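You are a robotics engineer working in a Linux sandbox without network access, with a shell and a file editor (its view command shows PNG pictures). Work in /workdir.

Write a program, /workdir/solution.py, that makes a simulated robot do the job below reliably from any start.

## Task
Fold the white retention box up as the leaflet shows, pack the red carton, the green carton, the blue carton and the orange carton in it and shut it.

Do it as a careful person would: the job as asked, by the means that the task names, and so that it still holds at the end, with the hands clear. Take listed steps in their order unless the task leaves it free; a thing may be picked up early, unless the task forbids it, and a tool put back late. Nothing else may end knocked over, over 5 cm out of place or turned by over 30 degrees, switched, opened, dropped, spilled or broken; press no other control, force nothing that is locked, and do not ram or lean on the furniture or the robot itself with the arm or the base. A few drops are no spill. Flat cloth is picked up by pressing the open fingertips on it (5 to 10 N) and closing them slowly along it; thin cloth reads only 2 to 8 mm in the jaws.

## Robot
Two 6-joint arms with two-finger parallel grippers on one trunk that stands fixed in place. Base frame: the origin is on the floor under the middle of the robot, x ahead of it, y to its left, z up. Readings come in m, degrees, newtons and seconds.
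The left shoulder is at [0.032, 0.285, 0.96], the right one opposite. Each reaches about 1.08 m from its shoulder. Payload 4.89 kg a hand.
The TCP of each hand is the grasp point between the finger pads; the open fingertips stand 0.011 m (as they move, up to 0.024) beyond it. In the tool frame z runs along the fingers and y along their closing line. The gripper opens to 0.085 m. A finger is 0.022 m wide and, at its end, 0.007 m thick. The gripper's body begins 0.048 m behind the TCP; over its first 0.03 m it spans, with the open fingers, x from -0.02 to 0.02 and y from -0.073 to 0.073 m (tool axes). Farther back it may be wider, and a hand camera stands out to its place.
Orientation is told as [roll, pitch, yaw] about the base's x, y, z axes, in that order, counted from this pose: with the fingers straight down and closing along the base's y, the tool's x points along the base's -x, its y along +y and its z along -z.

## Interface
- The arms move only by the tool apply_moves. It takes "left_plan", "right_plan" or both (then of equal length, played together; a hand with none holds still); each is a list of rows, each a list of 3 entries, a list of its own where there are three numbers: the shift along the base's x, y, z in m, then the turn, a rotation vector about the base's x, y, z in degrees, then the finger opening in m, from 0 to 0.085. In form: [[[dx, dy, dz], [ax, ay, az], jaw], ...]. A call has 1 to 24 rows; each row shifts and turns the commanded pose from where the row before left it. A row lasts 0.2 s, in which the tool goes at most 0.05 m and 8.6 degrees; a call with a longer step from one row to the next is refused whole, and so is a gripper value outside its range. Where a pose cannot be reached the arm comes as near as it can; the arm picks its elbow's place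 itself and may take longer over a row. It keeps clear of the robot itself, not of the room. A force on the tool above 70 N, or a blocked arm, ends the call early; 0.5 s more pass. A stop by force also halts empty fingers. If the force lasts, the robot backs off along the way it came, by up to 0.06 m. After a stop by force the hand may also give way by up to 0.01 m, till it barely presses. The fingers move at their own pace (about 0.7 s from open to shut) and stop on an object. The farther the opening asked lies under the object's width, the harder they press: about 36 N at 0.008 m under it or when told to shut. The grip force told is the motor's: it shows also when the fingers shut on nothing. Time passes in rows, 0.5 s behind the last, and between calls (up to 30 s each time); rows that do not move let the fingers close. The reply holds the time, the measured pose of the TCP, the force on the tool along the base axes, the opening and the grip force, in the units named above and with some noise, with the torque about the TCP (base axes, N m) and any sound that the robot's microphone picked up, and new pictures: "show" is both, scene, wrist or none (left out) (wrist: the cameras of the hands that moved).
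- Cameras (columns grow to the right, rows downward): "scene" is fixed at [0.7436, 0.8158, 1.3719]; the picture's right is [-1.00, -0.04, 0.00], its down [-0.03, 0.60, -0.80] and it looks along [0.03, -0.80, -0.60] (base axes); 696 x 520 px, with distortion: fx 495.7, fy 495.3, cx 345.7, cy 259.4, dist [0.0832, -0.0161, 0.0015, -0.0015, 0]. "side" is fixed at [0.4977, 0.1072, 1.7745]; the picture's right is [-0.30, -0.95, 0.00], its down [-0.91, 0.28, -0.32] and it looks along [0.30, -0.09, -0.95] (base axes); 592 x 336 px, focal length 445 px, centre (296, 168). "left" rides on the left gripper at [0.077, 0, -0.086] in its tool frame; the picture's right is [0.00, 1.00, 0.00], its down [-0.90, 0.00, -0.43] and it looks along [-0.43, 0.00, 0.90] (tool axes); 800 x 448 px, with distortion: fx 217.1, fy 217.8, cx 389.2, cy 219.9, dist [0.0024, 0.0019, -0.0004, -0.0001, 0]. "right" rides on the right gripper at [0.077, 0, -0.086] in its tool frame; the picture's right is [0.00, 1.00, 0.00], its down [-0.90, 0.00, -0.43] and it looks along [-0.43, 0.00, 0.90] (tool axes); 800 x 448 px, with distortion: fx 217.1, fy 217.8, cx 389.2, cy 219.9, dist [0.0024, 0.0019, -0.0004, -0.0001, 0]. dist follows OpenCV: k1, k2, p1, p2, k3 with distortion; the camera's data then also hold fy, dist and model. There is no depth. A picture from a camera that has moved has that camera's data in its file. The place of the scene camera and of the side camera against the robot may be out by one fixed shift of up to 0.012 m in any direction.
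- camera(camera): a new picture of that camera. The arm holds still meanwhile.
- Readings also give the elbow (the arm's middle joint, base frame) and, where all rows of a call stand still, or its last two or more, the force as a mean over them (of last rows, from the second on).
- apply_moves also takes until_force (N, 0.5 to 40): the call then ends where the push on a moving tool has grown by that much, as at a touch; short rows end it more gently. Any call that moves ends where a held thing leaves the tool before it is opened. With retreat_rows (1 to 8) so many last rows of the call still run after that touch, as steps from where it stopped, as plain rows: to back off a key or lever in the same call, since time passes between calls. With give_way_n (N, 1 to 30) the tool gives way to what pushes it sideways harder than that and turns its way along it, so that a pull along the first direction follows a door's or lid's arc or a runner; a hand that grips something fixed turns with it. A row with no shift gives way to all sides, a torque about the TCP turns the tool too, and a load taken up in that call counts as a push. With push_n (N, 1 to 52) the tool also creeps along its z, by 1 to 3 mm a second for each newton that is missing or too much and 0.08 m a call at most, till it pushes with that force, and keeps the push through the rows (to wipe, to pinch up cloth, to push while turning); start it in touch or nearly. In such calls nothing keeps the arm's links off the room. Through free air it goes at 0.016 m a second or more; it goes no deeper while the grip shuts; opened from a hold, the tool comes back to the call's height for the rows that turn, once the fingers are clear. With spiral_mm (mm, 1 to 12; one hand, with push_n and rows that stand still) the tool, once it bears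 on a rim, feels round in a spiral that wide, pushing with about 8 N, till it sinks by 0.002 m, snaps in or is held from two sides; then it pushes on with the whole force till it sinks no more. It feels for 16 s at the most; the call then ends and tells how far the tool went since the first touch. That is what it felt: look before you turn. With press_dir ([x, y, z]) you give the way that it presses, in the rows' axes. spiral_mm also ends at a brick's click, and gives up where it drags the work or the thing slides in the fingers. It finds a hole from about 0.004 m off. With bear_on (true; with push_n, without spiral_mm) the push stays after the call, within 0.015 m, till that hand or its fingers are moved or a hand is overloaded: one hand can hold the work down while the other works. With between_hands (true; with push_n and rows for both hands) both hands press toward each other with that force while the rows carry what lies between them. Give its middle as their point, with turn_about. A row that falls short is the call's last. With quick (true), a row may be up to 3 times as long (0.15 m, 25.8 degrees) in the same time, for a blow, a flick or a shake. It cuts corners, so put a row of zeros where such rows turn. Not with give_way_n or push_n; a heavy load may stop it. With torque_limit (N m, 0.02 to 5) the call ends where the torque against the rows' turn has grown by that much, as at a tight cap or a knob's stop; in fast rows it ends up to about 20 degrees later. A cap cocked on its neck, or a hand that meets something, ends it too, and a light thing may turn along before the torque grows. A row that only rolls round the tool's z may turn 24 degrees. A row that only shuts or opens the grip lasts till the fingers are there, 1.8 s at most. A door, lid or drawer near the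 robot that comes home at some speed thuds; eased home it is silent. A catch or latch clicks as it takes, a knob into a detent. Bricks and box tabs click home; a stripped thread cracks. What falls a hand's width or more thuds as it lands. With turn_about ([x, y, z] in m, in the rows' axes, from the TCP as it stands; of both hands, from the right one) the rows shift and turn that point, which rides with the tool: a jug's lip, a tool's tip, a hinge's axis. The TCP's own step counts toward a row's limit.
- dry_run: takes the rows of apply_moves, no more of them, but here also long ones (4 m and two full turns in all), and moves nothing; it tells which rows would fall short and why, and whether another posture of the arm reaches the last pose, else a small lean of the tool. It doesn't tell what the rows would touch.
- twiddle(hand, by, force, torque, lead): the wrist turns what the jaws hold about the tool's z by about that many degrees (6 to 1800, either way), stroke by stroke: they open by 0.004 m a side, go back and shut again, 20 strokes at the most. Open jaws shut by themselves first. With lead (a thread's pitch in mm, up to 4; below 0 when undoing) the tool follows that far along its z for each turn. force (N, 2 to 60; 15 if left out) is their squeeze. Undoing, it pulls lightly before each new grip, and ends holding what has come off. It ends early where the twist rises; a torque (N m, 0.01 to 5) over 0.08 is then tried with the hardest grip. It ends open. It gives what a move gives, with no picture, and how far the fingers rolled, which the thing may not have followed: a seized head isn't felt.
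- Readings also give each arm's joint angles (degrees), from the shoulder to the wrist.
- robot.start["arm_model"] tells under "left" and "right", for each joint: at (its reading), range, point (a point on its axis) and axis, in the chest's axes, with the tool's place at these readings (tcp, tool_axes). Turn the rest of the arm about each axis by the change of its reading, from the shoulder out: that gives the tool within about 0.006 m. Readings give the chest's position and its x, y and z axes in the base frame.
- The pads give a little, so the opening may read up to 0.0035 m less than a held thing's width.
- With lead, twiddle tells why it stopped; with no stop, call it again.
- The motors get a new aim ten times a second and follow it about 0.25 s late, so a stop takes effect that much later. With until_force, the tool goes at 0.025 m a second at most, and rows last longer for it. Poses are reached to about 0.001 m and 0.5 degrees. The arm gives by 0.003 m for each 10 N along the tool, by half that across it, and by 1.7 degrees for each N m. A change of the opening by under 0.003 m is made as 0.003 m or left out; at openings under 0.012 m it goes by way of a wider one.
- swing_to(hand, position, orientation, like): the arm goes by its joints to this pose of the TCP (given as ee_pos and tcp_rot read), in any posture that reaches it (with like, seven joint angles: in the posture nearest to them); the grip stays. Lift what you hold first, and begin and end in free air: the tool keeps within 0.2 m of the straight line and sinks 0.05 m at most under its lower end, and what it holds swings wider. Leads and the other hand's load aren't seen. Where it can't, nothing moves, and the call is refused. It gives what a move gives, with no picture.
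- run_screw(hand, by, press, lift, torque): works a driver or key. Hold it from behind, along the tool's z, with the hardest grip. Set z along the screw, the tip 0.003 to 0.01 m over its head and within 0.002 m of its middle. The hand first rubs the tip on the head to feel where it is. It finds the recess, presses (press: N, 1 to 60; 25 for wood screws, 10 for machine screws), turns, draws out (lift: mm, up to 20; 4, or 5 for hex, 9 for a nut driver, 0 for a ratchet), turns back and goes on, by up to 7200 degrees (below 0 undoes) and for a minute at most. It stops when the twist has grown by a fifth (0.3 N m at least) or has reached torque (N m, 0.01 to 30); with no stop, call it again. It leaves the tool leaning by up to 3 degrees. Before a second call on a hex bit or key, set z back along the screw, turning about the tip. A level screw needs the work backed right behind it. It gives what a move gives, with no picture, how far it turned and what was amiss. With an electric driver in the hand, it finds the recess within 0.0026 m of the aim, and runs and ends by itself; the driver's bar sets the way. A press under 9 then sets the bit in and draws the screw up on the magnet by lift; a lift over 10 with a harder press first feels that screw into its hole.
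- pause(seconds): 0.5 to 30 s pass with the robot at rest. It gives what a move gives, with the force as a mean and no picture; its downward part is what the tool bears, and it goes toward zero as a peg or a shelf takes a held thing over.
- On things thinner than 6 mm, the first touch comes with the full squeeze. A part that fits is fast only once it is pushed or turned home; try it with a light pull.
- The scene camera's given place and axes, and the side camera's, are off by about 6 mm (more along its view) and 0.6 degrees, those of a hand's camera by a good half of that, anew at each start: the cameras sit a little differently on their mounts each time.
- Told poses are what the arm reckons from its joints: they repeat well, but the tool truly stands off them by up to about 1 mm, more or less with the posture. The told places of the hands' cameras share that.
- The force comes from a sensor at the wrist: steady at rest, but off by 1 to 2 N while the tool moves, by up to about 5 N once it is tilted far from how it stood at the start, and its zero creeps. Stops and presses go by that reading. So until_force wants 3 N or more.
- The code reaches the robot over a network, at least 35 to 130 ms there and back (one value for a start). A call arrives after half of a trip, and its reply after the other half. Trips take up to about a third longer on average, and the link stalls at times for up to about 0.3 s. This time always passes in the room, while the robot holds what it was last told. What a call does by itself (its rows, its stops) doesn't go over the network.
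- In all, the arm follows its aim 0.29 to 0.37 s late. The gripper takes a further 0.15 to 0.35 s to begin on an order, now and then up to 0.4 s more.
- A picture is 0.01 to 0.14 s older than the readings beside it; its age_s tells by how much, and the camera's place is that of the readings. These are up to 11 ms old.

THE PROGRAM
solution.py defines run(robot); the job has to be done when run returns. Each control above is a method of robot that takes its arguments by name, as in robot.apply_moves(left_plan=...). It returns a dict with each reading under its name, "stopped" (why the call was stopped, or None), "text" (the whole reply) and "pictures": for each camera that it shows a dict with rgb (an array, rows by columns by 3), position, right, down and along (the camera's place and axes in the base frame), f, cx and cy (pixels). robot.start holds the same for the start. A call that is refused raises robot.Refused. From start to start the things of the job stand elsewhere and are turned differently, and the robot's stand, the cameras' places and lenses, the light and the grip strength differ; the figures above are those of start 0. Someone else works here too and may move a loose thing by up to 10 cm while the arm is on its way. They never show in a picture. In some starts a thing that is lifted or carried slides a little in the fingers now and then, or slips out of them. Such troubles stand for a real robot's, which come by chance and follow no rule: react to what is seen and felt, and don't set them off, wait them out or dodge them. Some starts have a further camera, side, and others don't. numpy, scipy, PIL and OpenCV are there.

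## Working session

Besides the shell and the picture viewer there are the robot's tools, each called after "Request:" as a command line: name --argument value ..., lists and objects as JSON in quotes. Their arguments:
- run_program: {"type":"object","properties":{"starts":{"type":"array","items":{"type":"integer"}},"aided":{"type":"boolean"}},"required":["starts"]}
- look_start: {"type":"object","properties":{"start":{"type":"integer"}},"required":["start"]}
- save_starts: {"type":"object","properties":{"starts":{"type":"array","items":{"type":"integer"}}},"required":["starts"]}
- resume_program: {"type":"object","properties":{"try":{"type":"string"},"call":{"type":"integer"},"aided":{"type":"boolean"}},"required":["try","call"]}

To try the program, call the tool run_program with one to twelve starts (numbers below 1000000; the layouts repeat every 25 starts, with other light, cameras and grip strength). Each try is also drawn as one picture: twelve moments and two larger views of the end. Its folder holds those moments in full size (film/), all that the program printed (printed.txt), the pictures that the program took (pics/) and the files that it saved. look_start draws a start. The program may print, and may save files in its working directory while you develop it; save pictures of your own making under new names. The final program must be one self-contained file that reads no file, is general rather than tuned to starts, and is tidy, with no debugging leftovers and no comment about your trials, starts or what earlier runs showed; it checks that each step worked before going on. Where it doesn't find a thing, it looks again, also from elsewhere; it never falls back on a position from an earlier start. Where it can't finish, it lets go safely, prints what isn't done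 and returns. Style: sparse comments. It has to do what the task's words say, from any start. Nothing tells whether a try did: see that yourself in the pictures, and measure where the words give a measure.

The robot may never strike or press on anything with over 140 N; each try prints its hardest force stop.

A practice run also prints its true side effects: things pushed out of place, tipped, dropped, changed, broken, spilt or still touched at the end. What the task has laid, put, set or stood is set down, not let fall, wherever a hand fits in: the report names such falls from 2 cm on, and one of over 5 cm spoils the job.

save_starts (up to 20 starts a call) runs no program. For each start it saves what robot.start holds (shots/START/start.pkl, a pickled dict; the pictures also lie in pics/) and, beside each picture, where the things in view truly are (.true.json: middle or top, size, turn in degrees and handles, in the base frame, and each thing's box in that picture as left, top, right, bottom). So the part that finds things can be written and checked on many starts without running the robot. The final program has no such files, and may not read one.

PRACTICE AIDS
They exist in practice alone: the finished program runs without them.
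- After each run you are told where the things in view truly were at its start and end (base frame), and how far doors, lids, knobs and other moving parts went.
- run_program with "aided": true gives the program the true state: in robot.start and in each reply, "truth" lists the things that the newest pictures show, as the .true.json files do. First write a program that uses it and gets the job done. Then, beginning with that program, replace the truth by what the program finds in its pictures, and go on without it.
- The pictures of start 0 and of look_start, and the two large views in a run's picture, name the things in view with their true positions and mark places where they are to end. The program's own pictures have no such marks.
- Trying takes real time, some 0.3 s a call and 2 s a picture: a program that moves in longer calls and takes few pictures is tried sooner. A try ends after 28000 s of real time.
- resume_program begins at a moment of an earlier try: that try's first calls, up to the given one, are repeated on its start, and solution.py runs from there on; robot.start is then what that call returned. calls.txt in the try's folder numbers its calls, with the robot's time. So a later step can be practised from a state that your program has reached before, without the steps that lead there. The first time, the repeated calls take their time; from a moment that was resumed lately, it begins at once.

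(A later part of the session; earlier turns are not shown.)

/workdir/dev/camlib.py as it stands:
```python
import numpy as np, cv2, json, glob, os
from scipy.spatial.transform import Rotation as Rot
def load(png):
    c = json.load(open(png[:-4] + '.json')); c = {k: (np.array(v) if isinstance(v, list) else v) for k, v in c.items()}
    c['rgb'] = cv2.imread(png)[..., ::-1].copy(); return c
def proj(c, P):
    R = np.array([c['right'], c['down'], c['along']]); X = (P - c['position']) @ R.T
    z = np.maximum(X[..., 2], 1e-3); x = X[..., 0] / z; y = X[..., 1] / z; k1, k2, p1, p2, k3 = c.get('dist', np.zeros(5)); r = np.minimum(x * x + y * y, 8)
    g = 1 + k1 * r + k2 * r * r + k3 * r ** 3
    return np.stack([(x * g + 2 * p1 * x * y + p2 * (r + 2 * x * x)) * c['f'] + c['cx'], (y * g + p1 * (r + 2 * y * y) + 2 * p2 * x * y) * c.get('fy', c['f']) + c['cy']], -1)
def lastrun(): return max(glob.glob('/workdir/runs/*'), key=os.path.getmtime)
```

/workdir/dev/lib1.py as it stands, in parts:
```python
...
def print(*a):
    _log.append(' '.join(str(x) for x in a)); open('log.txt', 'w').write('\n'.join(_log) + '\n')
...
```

Request:
resume_program --try "029_start19" --call 169 --aided true

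```text
start 19: the program ran to its end; ended at 448 s after 20 calls; force stops 0; side effects: none; picture: runs/031_start19/film.png
truly, at the start (base frame, m): white retention box middle [0.749, -0.095, 0.741], turned -2.0 degrees; red carton middle [0.802, 0.389, 0.75], turned -116.0 degrees; white retention box inside top [0.749, -0.093, 0.743], turned -2.0 degrees; green carton middle [0.833, 0.281, 0.75], turned 128.0 degrees; blue carton middle [0.67, -0.389, 0.75], turned -167.0 degrees; orange carton middle [0.922, -0.333, 0.75], turned 96.0 degrees; white retention box left front ear middle [0.628, -0.194, 0.741], turned to -0.0 degrees (shut 90.0, open 0.0); white retention box left lid wing middle [0.648, 0.113, 0.741], turned to 0.0 degrees (shut 90.0, open 0.0); white retention box left back ear middle [0.634, 0.011, 0.741], turned to 0.0 degrees (shut 90.0, open 0.0); white retention box inner wall middle [0.744, -0.257, 0.741], turned to -0.0 degrees (shut 90.0, open 0.0); white retention box wall top middle [0.745, -0.228, 0.741], turned to -0.0 degrees (shut 90.0, open 0.0); white retention box front wall middle [0.746, -0.198, 0.741], turned to -0.0 degrees (shut 90.0, open 0.0); white retention box left side middle [0.631, -0.091, 0.741], turned to -0.0 degrees (shut 90.0, open 0.0); white retention box lid middle [0.755, 0.106, 0.741], turned to 0.0 degrees (shut 90.0, open 0.0); white retention box lid flap middle [0.758, 0.2, 0.741], turned to 0.0 degrees (shut 90.0, open 0.0); white retention box back wall middle [0.752, 0.008, 0.741], turned to -0.0 degrees (shut 90.0, open 0.0)
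truly, at the end (base frame, m): white retention box middle [0.642, -0.03, 0.741], turned 0.0 degrees; red carton middle [0.802, 0.389, 0.75], turned -116.0 degrees; green carton middle [0.833, 0.281, 0.75], turned 128.0 degrees; orange carton middle [0.922, -0.333, 0.75], turned 96.0 degrees; white retention box wall top middle [0.641, -0.104, 0.794], turned to 94.0 degrees (shut 90.0, open 0.0); white retention box lid middle [0.642, -0.023, 0.795], turned to 92.1 degrees (shut 90.0, open 0.0); white retention box lid flap middle [0.642, -0.096, 0.773], turned to 87.5 degrees (shut 90.0, open 0.0); white retention box back wall middle [0.643, 0.047, 0.768], turned to 87.6 degrees (shut 90.0, open 0.0); white retention box inner wall middle [0.641, -0.1, 0.768], turned to 85.2 degrees (shut 90.0, open 0.0); white retention box front wall middle [0.641, -0.107, 0.768], turned to 89.5 degrees (shut 90.0, open 0.0); white retention box right lid wing middle [0.73, -0.027, 0.775], turned to 88.7 degrees (shut 90.0, open 0.0); white retention box left lid wing middle [0.554, -0.026, 0.775], turned to 88.0 degrees (shut 90.0, open 0.0); white retention box right side middle [0.734, -0.031, 0.768], turned to 89.7 degrees (shut 90.0, open 0.0); white retention box left side middle [0.55, -0.03, 0.768], turned to 89.7 degrees (shut 90.0, open 0.0); leaflet middle [1.087, 0.068, 0.873], turned -89.0 degrees
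truly, parts that move: white retention box left front ear turns from 90 (shut) to 0 (open) degrees: -0 at the start, -0 to -0 on the way, -0 at the end; white retention box left lid wing turns from 90 (shut) to 0 (open) degrees: 0 at the start, 0 to 88 on the way, 88 at the end; white retention box left back ear turns from 90 (shut) to 0 (open) degrees: 0 at the start, 0 to 90 on the way, 90 at the end; white retention box inner wall turns from 90 (shut) to 0 (open) degrees: -0 at the start, -0 to 85.2 on the way, 85.2 at the end; white retention box wall top turns from 90 (shut) to 0 (open) degrees: -0 at the start, -0 to 94.1 on the way, 94 at the end; white retention box front wall turns from 90 (shut) to 0 (open) degrees: -0 at the start, -0 to 89.5 on the way, 89.5 at the end; white retention box left side turns from 90 (shut) to 0 (open) degrees: -0 at the start, -0 to 89.7 on the way, 89.7 at the end; white retention box lid turns from 90 (shut) to 0 (open) degrees: 0 at the start, 0 to 92.1 on the way, 92.1 at the end
```

```bash
cd /workdir; ./last 300 | sed 's/IW=8. //; s/FW=90 //; s/WT=9. //; s/RS=90 //; s/LS=90 //; s/.FE=90 //g'; ./mont "*_right" "(0,0,800,448)" 2 0.8 "[-6:]"
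```

```text
/workdir/runs/031_start19
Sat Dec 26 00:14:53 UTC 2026
free t=410 tip [-16.6 -65.1  65.6] F [1.6 0.6 0.1] other [-0.3  0.1  2.2] L=51 LF=58 BW=90 LLW=88 RLW=89 LBE=90 RBE=90 box [642. -20. 741.] 0.0 0
free t=411 tip [-0.5 38.  87.3] F [-0.5  0.1  1.9] other [1.7 0.8 0. ] L=50 LF=58 BW=90 LLW=88 RLW=89 LBE=90 RBE=90 box [642. -21. 741.] 0.0 0
lid 68 t=413 tip [ 0.2 31.1 76.6] F [-0.2  0.4  2.8] other [ 2.   0.9 -0.1] L=63 LF=58 BW=90 LLW=88 RLW=89 LBE=90 RBE=90 box [642. -30. 741.] -1.0 0
pusher t=415 tip [   0.2 -106.9   66.6] F [ 1.2 -0.1 -0.3] other [-1.   0.1  2. ] L=63 LF=58 BW=90 LLW=88 RLW=89 LBE=90 RBE=90 box [642. -30. 741.] -1.0 0
flap t=417 tip [  0.8 -97.1  62.1] F [ 0.4 -2.4  0.5] other [-1.5  2.6  4.5] L=61 LF=72 BW=90 LLW=88 RLW=89 LBE=90 RBE=90 box [642. -30. 741.] -1.0 0
flap t=419 tip [ -0.4 -84.1  58.8] F [ 1.1 -3.5  0.2] other [-2.4  4.9  7.6] L=59 LF=92 BW=90 LLW=88 RLW=89 LBE=90 RBE=90 box [642. -30. 741.] -1.0 0
flap t=421 tip [  0.3 -73.   57.4] F [ 0.5 -2.6  0. ] other [-1.7  4.1  7.4] L=59 LF=109 BW=90 LLW=88 RLW=89 LBE=90 RBE=90 box [642. -30. 741.] 0.0 0
lid 79 t=422 tip [ 0.6 28.5 70.8] F [-3.1  7.4 16.2] other [ 0.8 -6.5  0. ] L=69 LF=117 BW=90 LLW=88 RLW=89 LBE=90 RBE=90 box [643. -30. 741.] 0.0 0
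flap free t=424 tip [  0.3 -92.4  60.9] F [0.8 0.  0.3] other [0.9 0.8 3.6] L=77 LF=98 BW=90 LLW=88 RLW=89 LBE=90 RBE=90 box [642. -30. 741.] 0.0 0
lid 89 t=425 tip [-0.4 26.8 60.1] F [-0.4 -0.3  4.7] other [0.8 0.  0.3] L=85 LF=94 BW=89 LLW=88 RLW=89 LBE=90 RBE=90 box [642. -30. 741.] 0.0 0
L off t=428 tip [ -0.2  56.4 118.2] F [ 0.1 -1.  -0.3] other [0.9 0.  0.3] L=86 LF=92 BW=87 LLW=88 RLW=89 LBE=90 RBE=90 box [642. -30. 741.] 0.0 0
home t=431 tip [  0.6 -52.2  59.7] F [1.2 0.  1. ] other [-0.1 -1.3 -0.2] L=92 LF=88 BW=88 LLW=88 RLW=89 LBE=90 RBE=90 box [642. -30. 741.] 0.0 0
off t=437 tip [ -0.1 -52.  119.3] F [0.6 0.3 0.3] other [ 0.1 -1.3 -0.2] L=92 LF=88 BW=88 LLW=88 RLW=89 LBE=90 RBE=90 box [642. -30. 741.] 0.0 0
end t=448 tip [ -0.1 -52.  119.3] F [0.7 0.6 0.3] other [ 0.  -1.1 -0.2] L=92 LF=88 BW=88 LLW=88 RLW=89 LBE=90 RBE=90 box [642. -30. 741.] 0.0 0
```

```bash
cd /workdir; ls shots/0 shots/0/pics; python - <<'EOF'
import json, pickle, numpy as np, glob
for s in range(25):
    T={}
    for f in glob.glob(f'shots/{s}/**/*.true.json', recursive=True):
        t=json.load(open(f)); t=t.get('things',t) if isinstance(t,dict) else t
        for x in t: T[x['name']]=x
    if s==0: print(T['red carton'], T['white retention box'], list(T))
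    b=T['white retention box']
    o='%2d box %s %4.0f %s |'%(s,np.round(b['centre'],3),b['yaw'],b.get('size'))
    for c in ('red','green','blue','orange'):
        x=T.get(c+' carton')
        if x: p=x['centre']; o+=' %s (%.2f,%.2f) r=%.2f'%(c[0],p[0],p[1],np.hypot(p[0]-.06,abs(p[1])-.42))
        else: o+=' %s none'%c[0]
    l=T.get('leaflet')
    print(o, l and (l['centre'],l['yaw']), {tuple(T[k]['size']) for k in T if 'carton' in k}, [k for k in T if 'retention' not in k and 'carton' not in k and k!='leaflet'])
EOF
```

```text
shots/0:
pics
start.pkl

shots/0/pics:
000_left.json
000_left.png
000_left.true.json
000_right.json
000_right.png
000_right.true.json
000_scene.json
000_scene.png
000_scene.true.json
000_side.json
000_side.png
000_side.true.json
{'name': 'red carton', 'centre': [0.907, 0.421, 0.75], 'size': [0.066, 0.036, 0.021], 'yaw': 113.0, 'tilt': 0, 'foot_top_z': [0.74, 0.761], 'box': [469, 313, 486, 331]} {'name': 'white retention box', 'centre': [0.758, -0.028, 0.741], 'size': [0.183, 0.153, 0.003], 'yaw': -41.0, 'tilt': 0, 'foot_top_z': [0.74, 0.743], 'box': [246, 221, 348, 293]} ['white retention box', 'red carton', 'white retention box inside', 'green carton', 'blue carton', 'orange carton', 'white retention box inner wall', 'white retention box wall top', 'white retention box left front ear', 'white retention box front wall', 'white retention box left side', 'white retention box right front ear', 'white retention box left back ear', 'white retention box left lid wing', 'white retention box right side']
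 0 box [ 0.758 -0.028  0.741]  -41 [0.183, 0.153, 0.003] | r (0.91,0.42) r=0.85 g (0.84,0.33) r=0.79 b (0.67,-0.34) r=0.61 o (0.87,-0.37) r=0.81 None {(0.066, 0.036, 0.021)} []
 1 box [0.748 0.036 0.741] -179 [0.183, 0.153, 0.003] | r (0.83,0.37) r=0.78 g (0.97,0.39) r=0.91 b (0.95,-0.33) r=0.89 o (0.75,-0.35) r=0.69 None {(0.066, 0.036, 0.021)} []
 2 box [0.802 0.011 0.741]  155 [0.183, 0.153, 0.003] | r (0.79,0.29) r=0.74 g (0.97,0.22) r=0.93 b (0.76,-0.39) r=0.70 o (0.90,-0.42) r=0.84 None {(0.066, 0.036, 0.021)} []
 3 box [ 0.774 -0.023  0.741] -154 [0.183, 0.153, 0.003] | r (0.79,0.31) r=0.74 g (0.83,0.22) r=0.80 b (1.04,-0.32) r=0.99 o (0.69,-0.36) r=0.63 None {(0.066, 0.036, 0.021)} []
 4 box [0.729 0.03  0.741] -172 [0.183, 0.153, 0.003] | r (0.97,0.24) r=0.93 g (0.75,0.32) r=0.70 b (0.69,-0.37) r=0.64 o (0.86,-0.32) r=0.81 None {(0.066, 0.036, 0.021)} []
 5 box [ 0.828 -0.082  0.741]  151 [0.183, 0.153, 0.003] | r (0.96,0.35) r=0.90 g (0.75,0.35) r=0.69 b (0.68,-0.54) r=0.63 o (0.88,-0.46) r=0.82 None {(0.066, 0.036, 0.021)} []
 6 box [0.796 0.03  0.741] -159 [0.183, 0.153, 0.003] | r (0.68,0.27) r=0.63 g (0.74,0.39) r=0.68 b (0.64,-0.22) r=0.61 o (0.72,-0.43) r=0.66 None {(0.066, 0.036, 0.021)} []
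 7 box [0.802 0.025 0.741]  174 [0.183, 0.153, 0.003] | r (0.80,0.28) r=0.76 g (0.73,0.40) r=0.67 b (0.76,-0.43) r=0.70 o (0.66,-0.36) r=0.60 None {(0.066, 0.036, 0.021)} []
 8 box [ 0.825 -0.09   0.741]   38 [0.183, 0.153, 0.003] | r (0.82,0.24) r=0.78 g (0.95,0.23) r=0.91 b (0.69,-0.26) r=0.65 o (0.93,-0.36) r=0.87 None {(0.066, 0.036, 0.021)} []
 9 box [0.752 0.078 0.741]  173 [0.183, 0.153, 0.003] | r (0.88,0.39) r=0.82 g (0.90,0.32) r=0.85 b (0.72,-0.31) r=0.67 o (0.73,-0.45) r=0.67 None {(0.066, 0.036, 0.021)} []
10 box [ 0.787 -0.1    0.741]  146 [0.183, 0.153, 0.003] | r (0.71,0.24) r=0.67 g (0.85,0.18) r=0.83 b (0.92,-0.28) r=0.87 o (0.82,-0.39) r=0.76 None {(0.066, 0.036, 0.021)} []
11 box [ 0.826 -0.098  0.741]   -6 [0.183, 0.153, 0.003] | r (0.73,0.27) r=0.69 g (0.70,0.39) r=0.64 b (0.80,-0.42) r=0.74 o (0.93,-0.46) r=0.87 None {(0.066, 0.036, 0.021)} []
12 box [ 0.76  -0.068  0.741]    4 [0.183, 0.153, 0.003] | r (0.66,0.30) r=0.61 g (0.85,0.31) r=0.80 b (0.78,-0.44) r=0.72 o (0.69,-0.36) r=0.64 None {(0.066, 0.036, 0.021)} []
13 box [0.807 0.002 0.741]  160 [0.183, 0.153, 0.003] | r (0.76,0.34) r=0.70 g (0.98,0.25) r=0.94 b (0.76,-0.38) r=0.70 o (0.90,-0.31) r=0.84 None {(0.066, 0.036, 0.021)} []
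14 box [ 0.844 -0.039  0.741]  176 [0.183, 0.153, 0.003] | r (0.93,0.40) r=0.87 g (0.87,0.34) r=0.81 b (0.68,-0.15) r=0.67 o (0.94,-0.42) r=0.88 None {(0.066, 0.036, 0.021)} []
15 box [0.735 0.136 0.741] -170 [0.183, 0.153, 0.003] | r (0.67,0.39) r=0.61 g (0.93,0.41) r=0.87 b (0.71,-0.30) r=0.66 o (0.84,-0.27) r=0.80 None {(0.066, 0.036, 0.021)} []
16 box [0.731 0.002 0.741] -170 [0.183, 0.153, 0.003] | r (0.90,0.14) r=0.88 g (0.73,0.43) r=0.67 b (0.84,-0.37) r=0.79 o (0.98,-0.30) r=0.92 None {(0.066, 0.036, 0.021)} []
17 box [0.806 0.006 0.741]  164 [0.183, 0.153, 0.003] | r (0.68,0.24) r=0.64 g (1.02,0.32) r=0.96 b (0.86,-0.43) r=0.80 o (1.00,-0.39) r=0.94 None {(0.066, 0.036, 0.021)} []
18 box [ 0.815 -0.072  0.741]   30 [0.183, 0.153, 0.003] | r (0.80,0.30) r=0.75 g (0.90,0.23) r=0.86 b (0.76,-0.31) r=0.71 o (0.90,-0.36) r=0.84 None {(0.066, 0.036, 0.021)} []
19 box [ 0.749 -0.095  0.741]   -2 [0.183, 0.153, 0.003] | r (0.80,0.39) r=0.74 g (0.83,0.28) r=0.79 b (0.67,-0.39) r=0.61 o (0.92,-0.33) r=0.87 None {(0.066, 0.036, 0.021)} []
20 box [ 0.829 -0.016  0.741]  174 [0.183, 0.153, 0.003] | r (0.92,0.24) r=0.88 g (0.82,0.26) r=0.78 b (0.93,-0.42) r=0.87 o (1.03,-0.30) r=0.97 None {(0.066, 0.036, 0.021)} []
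21 box [ 0.812 -0.219  0.741]  -13 [0.183, 0.153, 0.003] | r (0.89,0.30) r=0.84 g (0.81,0.23) r=0.78 b (0.79,-0.51) r=0.73 o (1.06,-0.40) r=1.00 None {(0.066, 0.036, 0.021)} []
22 box [0.767 0.015 0.741]  159 [0.183, 0.153, 0.003] | r (0.70,0.27) r=0.66 g (0.77,0.36) r=0.71 b (0.69,-0.40) r=0.63 o (0.85,-0.29) r=0.80 None {(0.066, 0.036, 0.021)} []
23 box [ 0.831 -0.015  0.741]   19 [0.183, 0.153, 0.003] | r (1.01,0.28) r=0.96 g (0.86,0.41) r=0.80 b (0.72,-0.26) r=0.68 o (0.85,-0.30) r=0.80 None {(0.066, 0.036, 0.021)} []
24 box [ 0.756 -0.029  0.741]  154 [0.183, 0.153, 0.003] | r (1.03,0.20) r=0.99 g (0.88,0.26) r=0.84 b (0.70,-0.39) r=0.64 o (1.10,-0.30) r=1.05 None {(0.066, 0.036, 0.021)} []
```

```bash
cd /workdir; cat dev/fitgeo.py; ./mont "/workdir/shots/[0-9]/pics/*scene.png" "None" 4 0.5
```

```text
from camlib import *
from scipy.optimize import least_squares
from scipy.ndimage import map_coordinates
np.set_printoptions(precision=2,suppress=True,linewidth=200)
d='/workdir/runs/011_start19'; fs=sorted(f for f in glob.glob(d+'/pics/*.png') if '/000' not in f and '001_left' not in f and '009_right' not in f)
C=[load(f) for f in fs]; H=[0 if 'left' in f else 1 for f in fs]
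G=[cv2.GaussianBlur(c['rgb'].astype('f4').mean(2),(0,0),0.7) for c in C]
# half outline, counter-clockwise for +X half
V=np.array([(0,-184.5),(33,-184.5),(35,-187.5),(63,-187.5),(65,-184.5),(84.5,-184.5),(88,-129.6),(91.4,-129.6),(91.4,-80),
 (93.5,-74),(93.5,-132),(130,-132),(143,-108),(143,-73.2),(144.5,-73.2),(144.5,73.2),(143,73.2),(143,108),(130,132),(93.5,132),(93.5,74),(91.4,80),(91.4,129.7),(87,129.7),(87,134),(96,135.5),(105,141),(113,151),(120,164),(125,178),(127,195),(127,250),(87,266.5),(87,272.7),(82,272.7),(70,316.7),(0,316.7),
 (31,-72),(31,-67.5),(66,-67.5),(66,-72)],float)
E=[(i,i+1) for i in range(36) if i not in (8,20)]+[(37,38),(38,39),(39,40),(40,37)]
def cam(c,m):
    c=dict(c); R=np.array([c['right'],c['down'],c['along']]); c['position']=c['position']+m[:3]/1000@R
    R=Rot.from_rotvec(np.radians(m[3:])).as_matrix()@R; c['right'],c['down'],c['along']=R; return c
def world(p,Q):
    a=np.radians(p[2]); B=np.array([[np.cos(a),-np.sin(a)],[np.sin(a),np.cos(a)]]); return np.c_[(Q@B.T+p[:2])/1000,np.full(len(Q),0.743)]
x=np.r_[749,-95,-1.85,np.zeros(12),np.zeros(V.size)]
I,J,T,S=[],[],[],[]
for i,j in E:
    L=np.linalg.norm(V[i]-V[j]); n=max(1,int(L/2))
    for t in (np.arange(n)+.5)/n:
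        if min(t,1-t)*L>0.9:
            for s in (1,-1): I.append(i);J.append(j);T.append(t);S.append(s)
I,J,T,S=map(np.array,(I,J,T,S))
def pts(x,dt=0):
    W=V+x[15:].reshape(-1,2); Q=W[I]*(1-T-dt)[:,None]+W[J]*(T+dt)[:,None]; Q[:,0]*=S; return world(x,Q)
for it,rng in enumerate((12,8,5,3,3,2,2)):
    obs=[]
    for c,h,g in zip(C,H,G):
        cc=cam(c,x[3+6*h:9+6*h]); u=proj(cc,pts(x)); t=proj(cc,pts(x,0.01))-u; t/=np.linalg.norm(t,axis=1)[:,None]+1e-12
        n=np.c_[-t[:,1],t[:,0]]*S[:,None]
        k=np.arange(-rng-2,rng+2.01,0.25); P=u[:,None]+n[:,None]*k[None,:,None]
        v=map_coordinates(g,[P[...,1],P[...,0]],order=1); gr=v[:,:-8]-v[:,8:]; gr=gr[:,4:-4]
        if it==0 and c is C[0]: print('sign',np.mean(gr.max(1)),np.mean((-gr).max(1)))
        a=np.clip(gr.argmax(1),1,gr.shape[1]-2); r=np.arange(len(a)); m=gr[r,a]
        off=k[8:-8][a]+0.125*(gr[r,a-1]-gr[r,a+1])/np.minimum(gr[r,a-1]-2*m+gr[r,a+1],-1e-6)
        ok=(m>15)&(u[:,0]>15)&(u[:,0]<785)&(u[:,1]>15)&(u[:,1]<250)&(abs(off)<rng-0.3)&(v.max(1)>110)
        obs.append((ok,u+n*off[:,None],n))
    free=15 if it<3 else len(x)
    def res(y):
        z=x.copy(); z[:free]=y; P=pts(z); out=[]
        for c,h,(ok,u,n) in zip(C,H,obs): out.append(((proj(cam(c,z[3+6*h:9+6*h]),P[ok])-u[ok])*n[ok]).sum(1))
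        return np.r_[np.concatenate(out),z[15:]*0.3,z[3:15]*0.05]
    r=least_squares(res,x[:free],loss='soft_l1',f_scale=0.4,max_nfev=12); x[:free]=r.x
    print(it,[o[0].sum() for o in obs],np.median(abs(r.fun)),x[:15])
W=V+x[15:].reshape(-1,2); print([tuple(np.round(w,1).tolist()) for w in W])
k=2; im=cv2.resize(C[k+1]['rgb'],None,fx=2,fy=2); k=3
for u in proj(cam(C[k],x[3+6*H[k]:9+6*H[k]]),pts(x)): cv2.circle(im,(round(u[0]*2+.5),round(u[1]*2+.5)),1,(255,0,0),-1)
cv2.imwrite('../tmp/a.png',im[:700,300:1400,::-1])
```

```bash
cd /workdir; ls; ls dev; cat dev/lib1.py
```

```text
dev
last
mont
pics
runs
shots
solution.py
start0
tmp
bodyfit.py
camlib.py
e1.py
e2.py
e3.py
e4.py
e5.py
e6.py
fitgeo.py
fl.py
kin.py
lib0.py
lib1.py
log.txt
m1.py
m2.py
m3.py
q.py
r1.py
r10.py
r2.py
r3.py
r4.py
r5.py
r6.py
r7.py
r8.py
r9.py
rep.py
t1.py
t2.py
import numpy as np, cv2, json, pickle
from scipy.spatial.transform import Rotation as Rot
np.set_printoptions(precision=1, suppress=True, linewidth=200)
_log = []
def print(*a):
    _log.append(' '.join(str(x) for x in a)); open('log.txt', 'w').write('\n'.join(_log) + '\n')
R0 = np.diag([-1., 1., -1.]); TABLE = 740.
L, F = 'left', 'right'
def sin(a): return np.sin(np.radians(a))
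def cos(a): return np.cos(np.radians(a))
def rv(*v): return Rot.from_rotvec(np.radians(v)).as_matrix()
def vec(*v): return np.array(v, float)
def ext(w): return 11 + 57.2 * (np.sqrt(1 - ((w / 2 - 5) / 57.2) ** 2) - 0.755)
def tool(cam=180, lx=0, ly=0): return rv(-ly, lx, 0) @ rv(0, 0, cam - 180) @ R0
class Halt(Exception): pass
class Bot:
    def __init__(s, robot, side=1):
        s.r = robot; s.M = np.diag([1., side, 1.]); s.side = side; s.real = {L: L, F: F} if side > 0 else {L: F, F: L}
        s.truth = {}; s.note(robot.start); s.jaw = {h: min(85, s.width(h)) for h in (L, F)}; s.B = np.eye(3); s.c = vec(0, 0, TABLE)
    def note(s, o):
        if 'left_ee_pos' in o: s.last = o
        t = o.get('truth')
        if t:
            if isinstance(t, dict): t = t.get('things', t)
            for x in t: s.truth[x['name']] = x
        odd = [k + ': ' + str(o[k]) for k in o if not (k in ('stopped', 'text', 'time_s', 'chest position', 'chest axes', 'pictures', 'truth', 'arm_model', 'taken') or k.split('_')[0] in (L, F) or 'allow' in k or k.startswith('stop'))]
        if odd: print('  note', str(odd)[:230])
        return o
    def pose(s, h):
        h = s.real[h]
        return s.M @ s.last[h + '_ee_pos'] * 1000, s.M @ Rot.from_euler('xyz', s.last[h + '_tcp_rot'], degrees=True).as_matrix() @ R0 @ s.M
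    def force(s, h): return s.M @ s.last[s.real[h] + '_contact_force']
    def width(s, h): return s.last[s.real[h] + '_width'] * 1000
    def at(s, p, R, jaw=0, off=(0, 0)):
        R = s.B @ R
        return s.c + s.B @ p - R @ [off[0], off[1], ext(jaw)], R, jaw
    def tip(s, h, off=(0, 0)):
        p, R = s.pose(h)
        return s.B.T @ (p + R @ [off[0], off[1], ext(s.width(h))] - s.c)
    def by(s, h, d, jaw=None):
        p, R = s.pose(h)
        return p + s.B @ d, R, s.jaw[h] if jaw is None else jaw
    def go(s, paths, step=45, turn=8.4, wait=0, still=0, show=None, **kw):
        cur = {h: s.pose(h) for h in paths}; poses = [{h: (*cur[h], paths[h][0][2]) for h in paths}] * wait
        for i in range(max(map(len, paths.values()))):
            d = {}; k = 1
            for h, path in paths.items():
                p, R, j = path[min(i, len(path) - 1)]
                d[h] = (*cur[h], p - cur[h][0], np.degrees(Rot.from_matrix(R @ cur[h][1].T).as_rotvec()), j); cur[h] = (p, R)
                k = max(k, int(np.ceil(max(np.linalg.norm(d[h][2]) / step, np.linalg.norm(d[h][3]) / turn) - 1e-6)))
            poses += [{h: (p + dp * t, rv(*w * t) @ R, j) for h, (p, R, dp, w, j) in d.items()} for t in np.arange(1, k + 1) / k]
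        poses += poses[-1:] * still
        if 'press_dir' in kw: kw['press_dir'] = (s.M @ s.B @ kw['press_dir']).tolist()
        while poses:
            cur = {h: s.pose(h) for h in paths}; rows = {h: [] for h in paths}; n = 0
            while n < len(poses) and len(rows[h]) < 24:
                d = {h: (p - cur[h][0], np.degrees(Rot.from_matrix(R @ cur[h][1].T).as_rotvec()), j) for h, (p, R, j) in poses[n].items()}
                k = max(1, *[max(np.linalg.norm(dp) / 49, np.linalg.norm(w) / 8.55) for dp, w, j in d.values()])
                for h, (dp, w, j) in d.items():
                    rows[h].append([(s.M @ dp / k / 1000).round(7).tolist(), (s.side * s.M @ w / k).round(4).tolist(), j / 1000]); s.jaw[h] = j
                    cur[h] = (cur[h][0] + dp / k, rv(*w / k) @ cur[h][1])
                n += k == 1
            args = {s.real[h] + '_plan': rows[h] for h in paths}
            if show and n == len(poses): args['show'] = show
            o = s.note(s.r.apply_moves(**args, **kw)); why = str(o['stopped'])
            if 'left the tool' in why: n = int(why.split('row')[1].split()[0]) - 1; print('  (left the tool)')
            elif 'as much' in why: return False
            elif o['stopped'] or any('reach' in k for k in o):
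                s.rep('STOP ' + why[:90], h); raise Halt
            poses = poses[n:]
        return True
    def cam(s, c): return s.note(s.r.camera(camera=s.real.get(c, c)))['pictures']
    def look(s):
        b = s.truth['white retention box']; c = s.M @ b['centre'] * 1000
        s.c = vec(c[0], c[1], TABLE); s.B = rv(0, 0, b['yaw'] if s.side > 0 else 180 - b['yaw'])
    def ang(s):
        sh = lambda n: ''.join(w[0] for w in n[20:].split()).upper()
        t = s.truth.get('white retention box')
        return ' '.join('%s=%.0f' % (sh(n), t['now']) for n, t in s.truth.items() if 'now' in t and abs(t['now']) > 0.5) + (' box %s %s %s' % (np.array(t['centre']) * 1000, t['yaw'], t['tilt']) if t else '')
    def rep(s, tag, h=L):
        print(tag, 't=%.0f' % s.last['time_s'], 'tip', s.tip(h), 'F', s.B.T @ s.force(h), 'other', s.B.T @ s.force(L if h == F else F), s.ang())
```

```bash
cd /workdir/dev; cat m1.py
```

```text
DOWN = vec(0, 0, -1); UP = -DOWN
def hold(b, h, x, y, R, via=(), force=35):
    b.go({h: [*via, b.at(vec(x, y, 90), R), b.at(vec(x, y, 12), R)]})
    b.go({h: [b.by(h, vec(0, 0, 0))]}, still=3, push_n=force, bear_on=True, press_dir=DOWN)
def unhold(b, h, y):
    b.go({h: [b.by(h, vec(0, 0, 20)), b.by(h, vec(0, np.sign(y) * 30, 90)), b.at(vec(0, y, 110), tool(np.sign(y) * 90, 0, np.sign(y) * 10))]})
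def drag(b, c, yaw, force=8):
    G = {F: (vec(0, -100, 0), tool(180, -8, -8)), L: (vec(0, 160, 0), tool(180, -8, 8))}
    b.go({h: [b.at(p + [0, 0, 60], R), b.at(p + [0, 0, 9], R)] for h, (p, R) in G.items()})
    b.go({h: [b.by(h, vec(0, 0, 0))] for h in G}, still=2, push_n=force, press_dir=DOWN); b.rep('press')
    G = {h: (b.tip(h), b.B.T @ b.pose(h)[1]) for h in G}; b.c = vec(*c, TABLE); b.B = rv(0, 0, yaw)
    b.go({h: [b.at(p, R)] for h, (p, R) in G.items()}, step=10, turn=3, wait=2, still=2, push_n=force, press_dir=DOWN); b.rep('drag')
    b.go({h: [b.by(h, vec(0, 0, 60))] for h in G})
class Crease:
    """The upright plane across a crease of the base: r outward from the crease, z up."""
    def __init__(s, b, out, hinge, length, cam, along=0):
        s.b = b; s.out = vec(*out, 0); s.hinge = hinge; s.length = length; s.cam = cam; s.along = along; s.side = 0
    def tool(s, lean): return tool(s.cam, s.out[0] * lean, s.out[1] * lean + s.side)
    def at(s, r, z, lean, jaw=0, corner=1):
        R = s.tool(lean); lead = -s.out @ tool(s.cam)[:, :2]
        return s.b.at(s.out * (s.hinge + r) + vec(0, s.along, z), R, jaw, lead * [11 * corner, jaw / 2 + 3.5 + 3.5 * corner])
    def on(s, a, lean, depth, jaw=0):
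        t = max(a, 90 - lean)
        return s.at(s.length * cos(a) + 1.5 * sin(a) - depth * cos(t), 1.5 + s.length * sin(a) - 1.5 * cos(a) - depth * sin(t), lean, jaw)
    def prise(s, h, force, top):
        b = s.b
        b.go({h: [s.at(s.length + 8, 80, 2), s.at(s.length + 8, 5, 2)]})
        b.go({h: [s.at(s.length + 8, -5, 2)]}, until_force=3); b.rep('table', h)
        b.go({h: [b.by(h, s.out * -5)]}, still=2, push_n=force, press_dir=-s.out); b.rep('edge', h)
        path = [b.by(h, s.out * (s.length * (cos(a) - 1) - 0.1 * a) + UP * s.length * sin(a)) for a in top * np.linspace(0, 1, 21)[1:] ** 1.5]
        b.go({h: path}, wait=3, still=1, push_n=force, press_dir=-s.out); b.rep('prised', h)
def steps(n, *keys):
    keys = np.array(keys, float); a = np.linspace(keys[0, 0], keys[-1, 0], n)
    return np.stack([np.interp(a, keys[:, 0], k) for k in keys.T], 1)
def shifted(b, w, d): return w[0] + b.B @ d, w[1], w[2]
def dwell(b, t): b.note(b.r.pause(seconds=t))
def overbend(b, h, c, first, top):
    c.side = -8; c.along = -25
    path = [c.on(*k) for k in steps(22, *first, (110, 12, 12), (140, 5, 12), (top, 5, 12))]
    b.go({h: [shifted(b, path[0], c.out * 10), *path]}, still=2); b.rep('side', h)
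    dwell(b, 3)
    b.go({h: [c.on(130, 8, 12), c.on(110, 10, 12), c.on(80, 10, 12), c.at(40, 90, 5)]}); b.rep('side rest', h)
def tilt(b):
    """Holds the far side down and tips the blank about its crease, so that it stands off the table."""
    hold(b, L, 112, 10, tool(90, 0, 10), force=25)
    R = tool(180, -40, -8)
    def W(a, out=0): return b.at(vec(91.4 - 235.8 * cos(a) - out, -25, 235.8 * sin(a)) + R[:, 2] * 20, R, 0, (-11, 0))
    b.go({F: [b.at(vec(-120, -130, 110), tool(180, 0, -10)), shifted(b, W(0, 27), UP * 70), W(-1, 27), W(-1)]})
    b.go({F: [W(a) for a in np.linspace(0, 42, 8)]}, still=2); b.rep('tilted', F); dwell(b, 1.5)
    b.go({F: [W(a) for a in np.linspace(42, 16, 4)[1:]]})
    b.go({L: [b.by(L, UP * 40)]}); b.go({F: [W(8), W(-1)]}); b.rep('down', F)
def near_side(b):
    c = Crease(b, (-1, 0), 91.4, 53, 180, -25); c.side = -8
    overbend(b, F, c, [(-8, 40, 14), (60, 25, 12)], 157)
def far_side(b):
    c = Crease(b, (1, 0), 91.4, 53, 180, -25); c.side = -8
    b.go({F: [b.at(vec(-100, -130, 110), tool(180, 0, -10)), b.at(vec(130, -130, 110), tool(180, 0, -8)), c.at(70, 80, 8)]})
    overbend(b, F, c, [(20, 8, 15), (55, 8, 12)], 157)
    b.go({F: [b.at(vec(120, -130, 110), tool(180, 0, -10))]})
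def ear(b, h, sx, sy, top=146):
    def W(a, jaw, z=33, lead=0):
        d = vec(-sx * sin(a), sy * cos(a), 0)
        return b.at(vec(sx * 91.4, sy * 73.2, z) + 39 * d, tool(90 * sy + sx * sy * (a + lead) + 180 * (sx < 0)), jaw)
    b.go({h: [W(-34, 45, 90), W(-34, 45), W(-34, 6)]}, still=2); b.rep('fork %.1f' % b.width(h), h)
    b.go({h: [W(a, 6, lead=6) for a in np.linspace(-34, top, 23)[1:]]}, still=2); b.rep('ear', h); dwell(b, 3)
    b.go({h: [W(a, 6, lead=k) for a, k in steps(9, (top, 6), (88, 0))[1:]] + [W(88, 25)]}, still=2)
    b.go({h: [W(88, 25, 90)]}); b.rep('ear rest', h)
def lift(b, h, sy, hinge, r, x, top, lean=55, depth=18):
    """Raises the panels beyond a crease by their edge that overhangs the table."""
    R = tool(180, -lean)
    def W(a, out=0):
        q = vec(x - out, sy * (hinge + r * cos(a) + 1.5 * sin(a)), 1.5 + r * sin(a) - 1.5 * cos(a))
        return b.at(q + R[:, 2] * depth, R, 0, (-11, -7 * sy))
    b.go({h: [shifted(b, W(0, 50), UP * 60), W(-2, 50), W(-2)]})
    b.go({h: [W(a) for a in np.linspace(0, top, 14)]}, still=2); b.rep('lifted', h); dwell(b, 2)
    b.go({h: [W(a) for a in np.linspace(top, top * 0.4, 5)[1:]] + [W(top * 0.4, 50)]}); b.rep('lift rest', h)
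def touch(b, p, n, R):
    """The pose in which the shut fingertips touch, at p, a face with the normal n."""
    return b.at(p + n * (np.abs(n @ R[:, :2]) @ [11, 7]), R)
def front(b):
    lift(b, F, -1, 76.5, 88, -86, 88); b.look(); sweep(b); tuck(b)
def inner(x, wall, top, fold, r):
    """A point on the outer face of the inner wall, r from its crease, and that face's normal."""
    a = np.cumsum([wall, top, fold]); n = vec(0, -sin(a[2]), -cos(a[2]))
    return vec(x, -76.5 - cos(a) @ [53.1, 6.8, r], 1.5 + sin(a) @ [53.1, 6.8, r]) + 1.5 * n, n
def sweep(b, x=-30):
    def W(wall, top, fold, r, lean, gap=0):
        p, n = inner(x, wall, top, fold, r)
        return touch(b, p + n * gap, n, tool(180, 0, -lean))
    def along(n, *keys): return [W(*k) for k in np.concatenate([np.linspace(p, q, n + 1)[1:] for p, q in zip(keys, keys[1:])])]
    b.go({F: [b.at(vec(-90, -215, 70), tool(180, -25, -35)), W(40, 0, 0, 39, 56, 12), W(44, 0, 0, 39, 56)]})
    b.go({F: along(6, (44, 0, 0, 39, 56), (90, 0, 0, 32, 42))}, still=1); b.rep('wall up', F)
    b.go({F: along(8, (90, 0, 0, 32, 42), (90, 50, 8, 11, 26))}, still=1); b.rep('half', F)
    b.go({F: along(6, (90, 50, 8, 11, 26), (90, 97, 12, 13, 5))}, still=1, show='wrist'); b.rep('top over', F); dwell(b, 1.5)
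    b.go({F: along(4, (90, 97, 12, 13, 5), (90, 97, 14, 26, 5), (90, 97, 42, 38, 5))}, still=1, show='wrist'); b.rep('down', F); dwell(b, 1.5)
    b.go({F: along(7, (90, 97, 42, 38, 5), (53, 56, 20, 34, 30)) + [W(53, 56, 20, 34, 30, 15)]}, show='wrist'); b.rep('sweep rest', F)
def tuck(b, x=-30):
    def outer(y, z, lean, jaw): return b.at(vec(x, y, z), tool(180, 0, -lean), jaw, (0, -jaw / 2))
    b.go({F: [b.at(vec(x, -115, 125), tool(180, 0, -35), 85)]}, still=3)
    b.go({F: [outer(-140, 70, 35, 85), outer(-118, 36, 35, 85)]}, show='wrist'); b.rep('open', F)
    b.go({F: [outer(-78, 40, 35, 85)]}, step=8, still=1, show='wrist'); b.rep('wall', F)
    for a, r, lean in steps(9, (-20, 46, 35), (0, 44, 27), (30, 41, 15), (60, 38, 5), (90, 38, 0)):
        y, z = -69.7 + r * cos(a) + 1.5 * sin(a), 54.6 - r * sin(a) + 1.5 * cos(a); jaw = (y + 78) / cos(lean)
        b.go({F: [outer(-78, max(z - jaw * sin(lean), 20), lean, jaw)]}, step=10, still=1, show='wrist'); b.rep('tuck %.1f' % b.width(F), F)
    b.go({F: [b.by(F, vec(0, 0, 0), 0)]}, still=2, show='wrist'); b.rep('pinch %.1f' % b.width(F), F)
    b.go({F: [b.by(F, vec(0, 0, 0), 30)]}, still=2); b.rep('open', F)
    b.go({F: [b.by(F, vec(0, 0, 70))]}, show='wrist'); b.rep('clear', F)
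def place(b, c):
    for i in range(3):
        b.look(); d = vec(*c) - b.c[:2]; yaw = np.degrees(np.arctan2(b.B[1, 0], b.B[0, 0]))
        if np.abs(d).max() < 8 and abs(yaw) < 3: break
        drag(b, c + 0.15 * d, -0.15 * yaw)
def sides(b):
    tilt(b); b.cam(L); b.look()
    hold(b, L, 0, 30, tool(90, 0, 30)); b.rep('hold'); b.look()
    near_side(b); b.look(); far_side(b); b.look()
def ears(b):
    ear(b, F, -1, -1); ear(b, F, 1, -1); unhold(b, L, 150)
    b.look(); hold(b, F, -20, -15, tool(-90, -8, -27)); b.look()
    ear(b, L, 1, 1); ear(b, L, -1, 1); unhold(b, F, -170)
def seat(b, h=F):
    R = tool(180, 0, 0)
    b.go({h: [b.at(vec(-10, -73, 85), R)]}, still=3); b.go({h: [b.at(vec(-10, -73, 62), R)]})
    b.go({h: [b.by(h, vec(0, 0, 0))]}, still=4, push_n=40, press_dir=DOWN); b.rep('seated', h)
    b.go({h: [b.by(h, vec(0, 0, 40))]}); b.rep('off', h)
def back(b):
    unhold(b, L, 150); b.look(); hold(b, F, 10, -10, tool(-90, 0, -18)); b.look()
    b.go({L: [b.at(vec(-150, 200, 110), tool(180, -30, 10))]})
    lift(b, L, 1, 76.5, 215, -78, 92)
```

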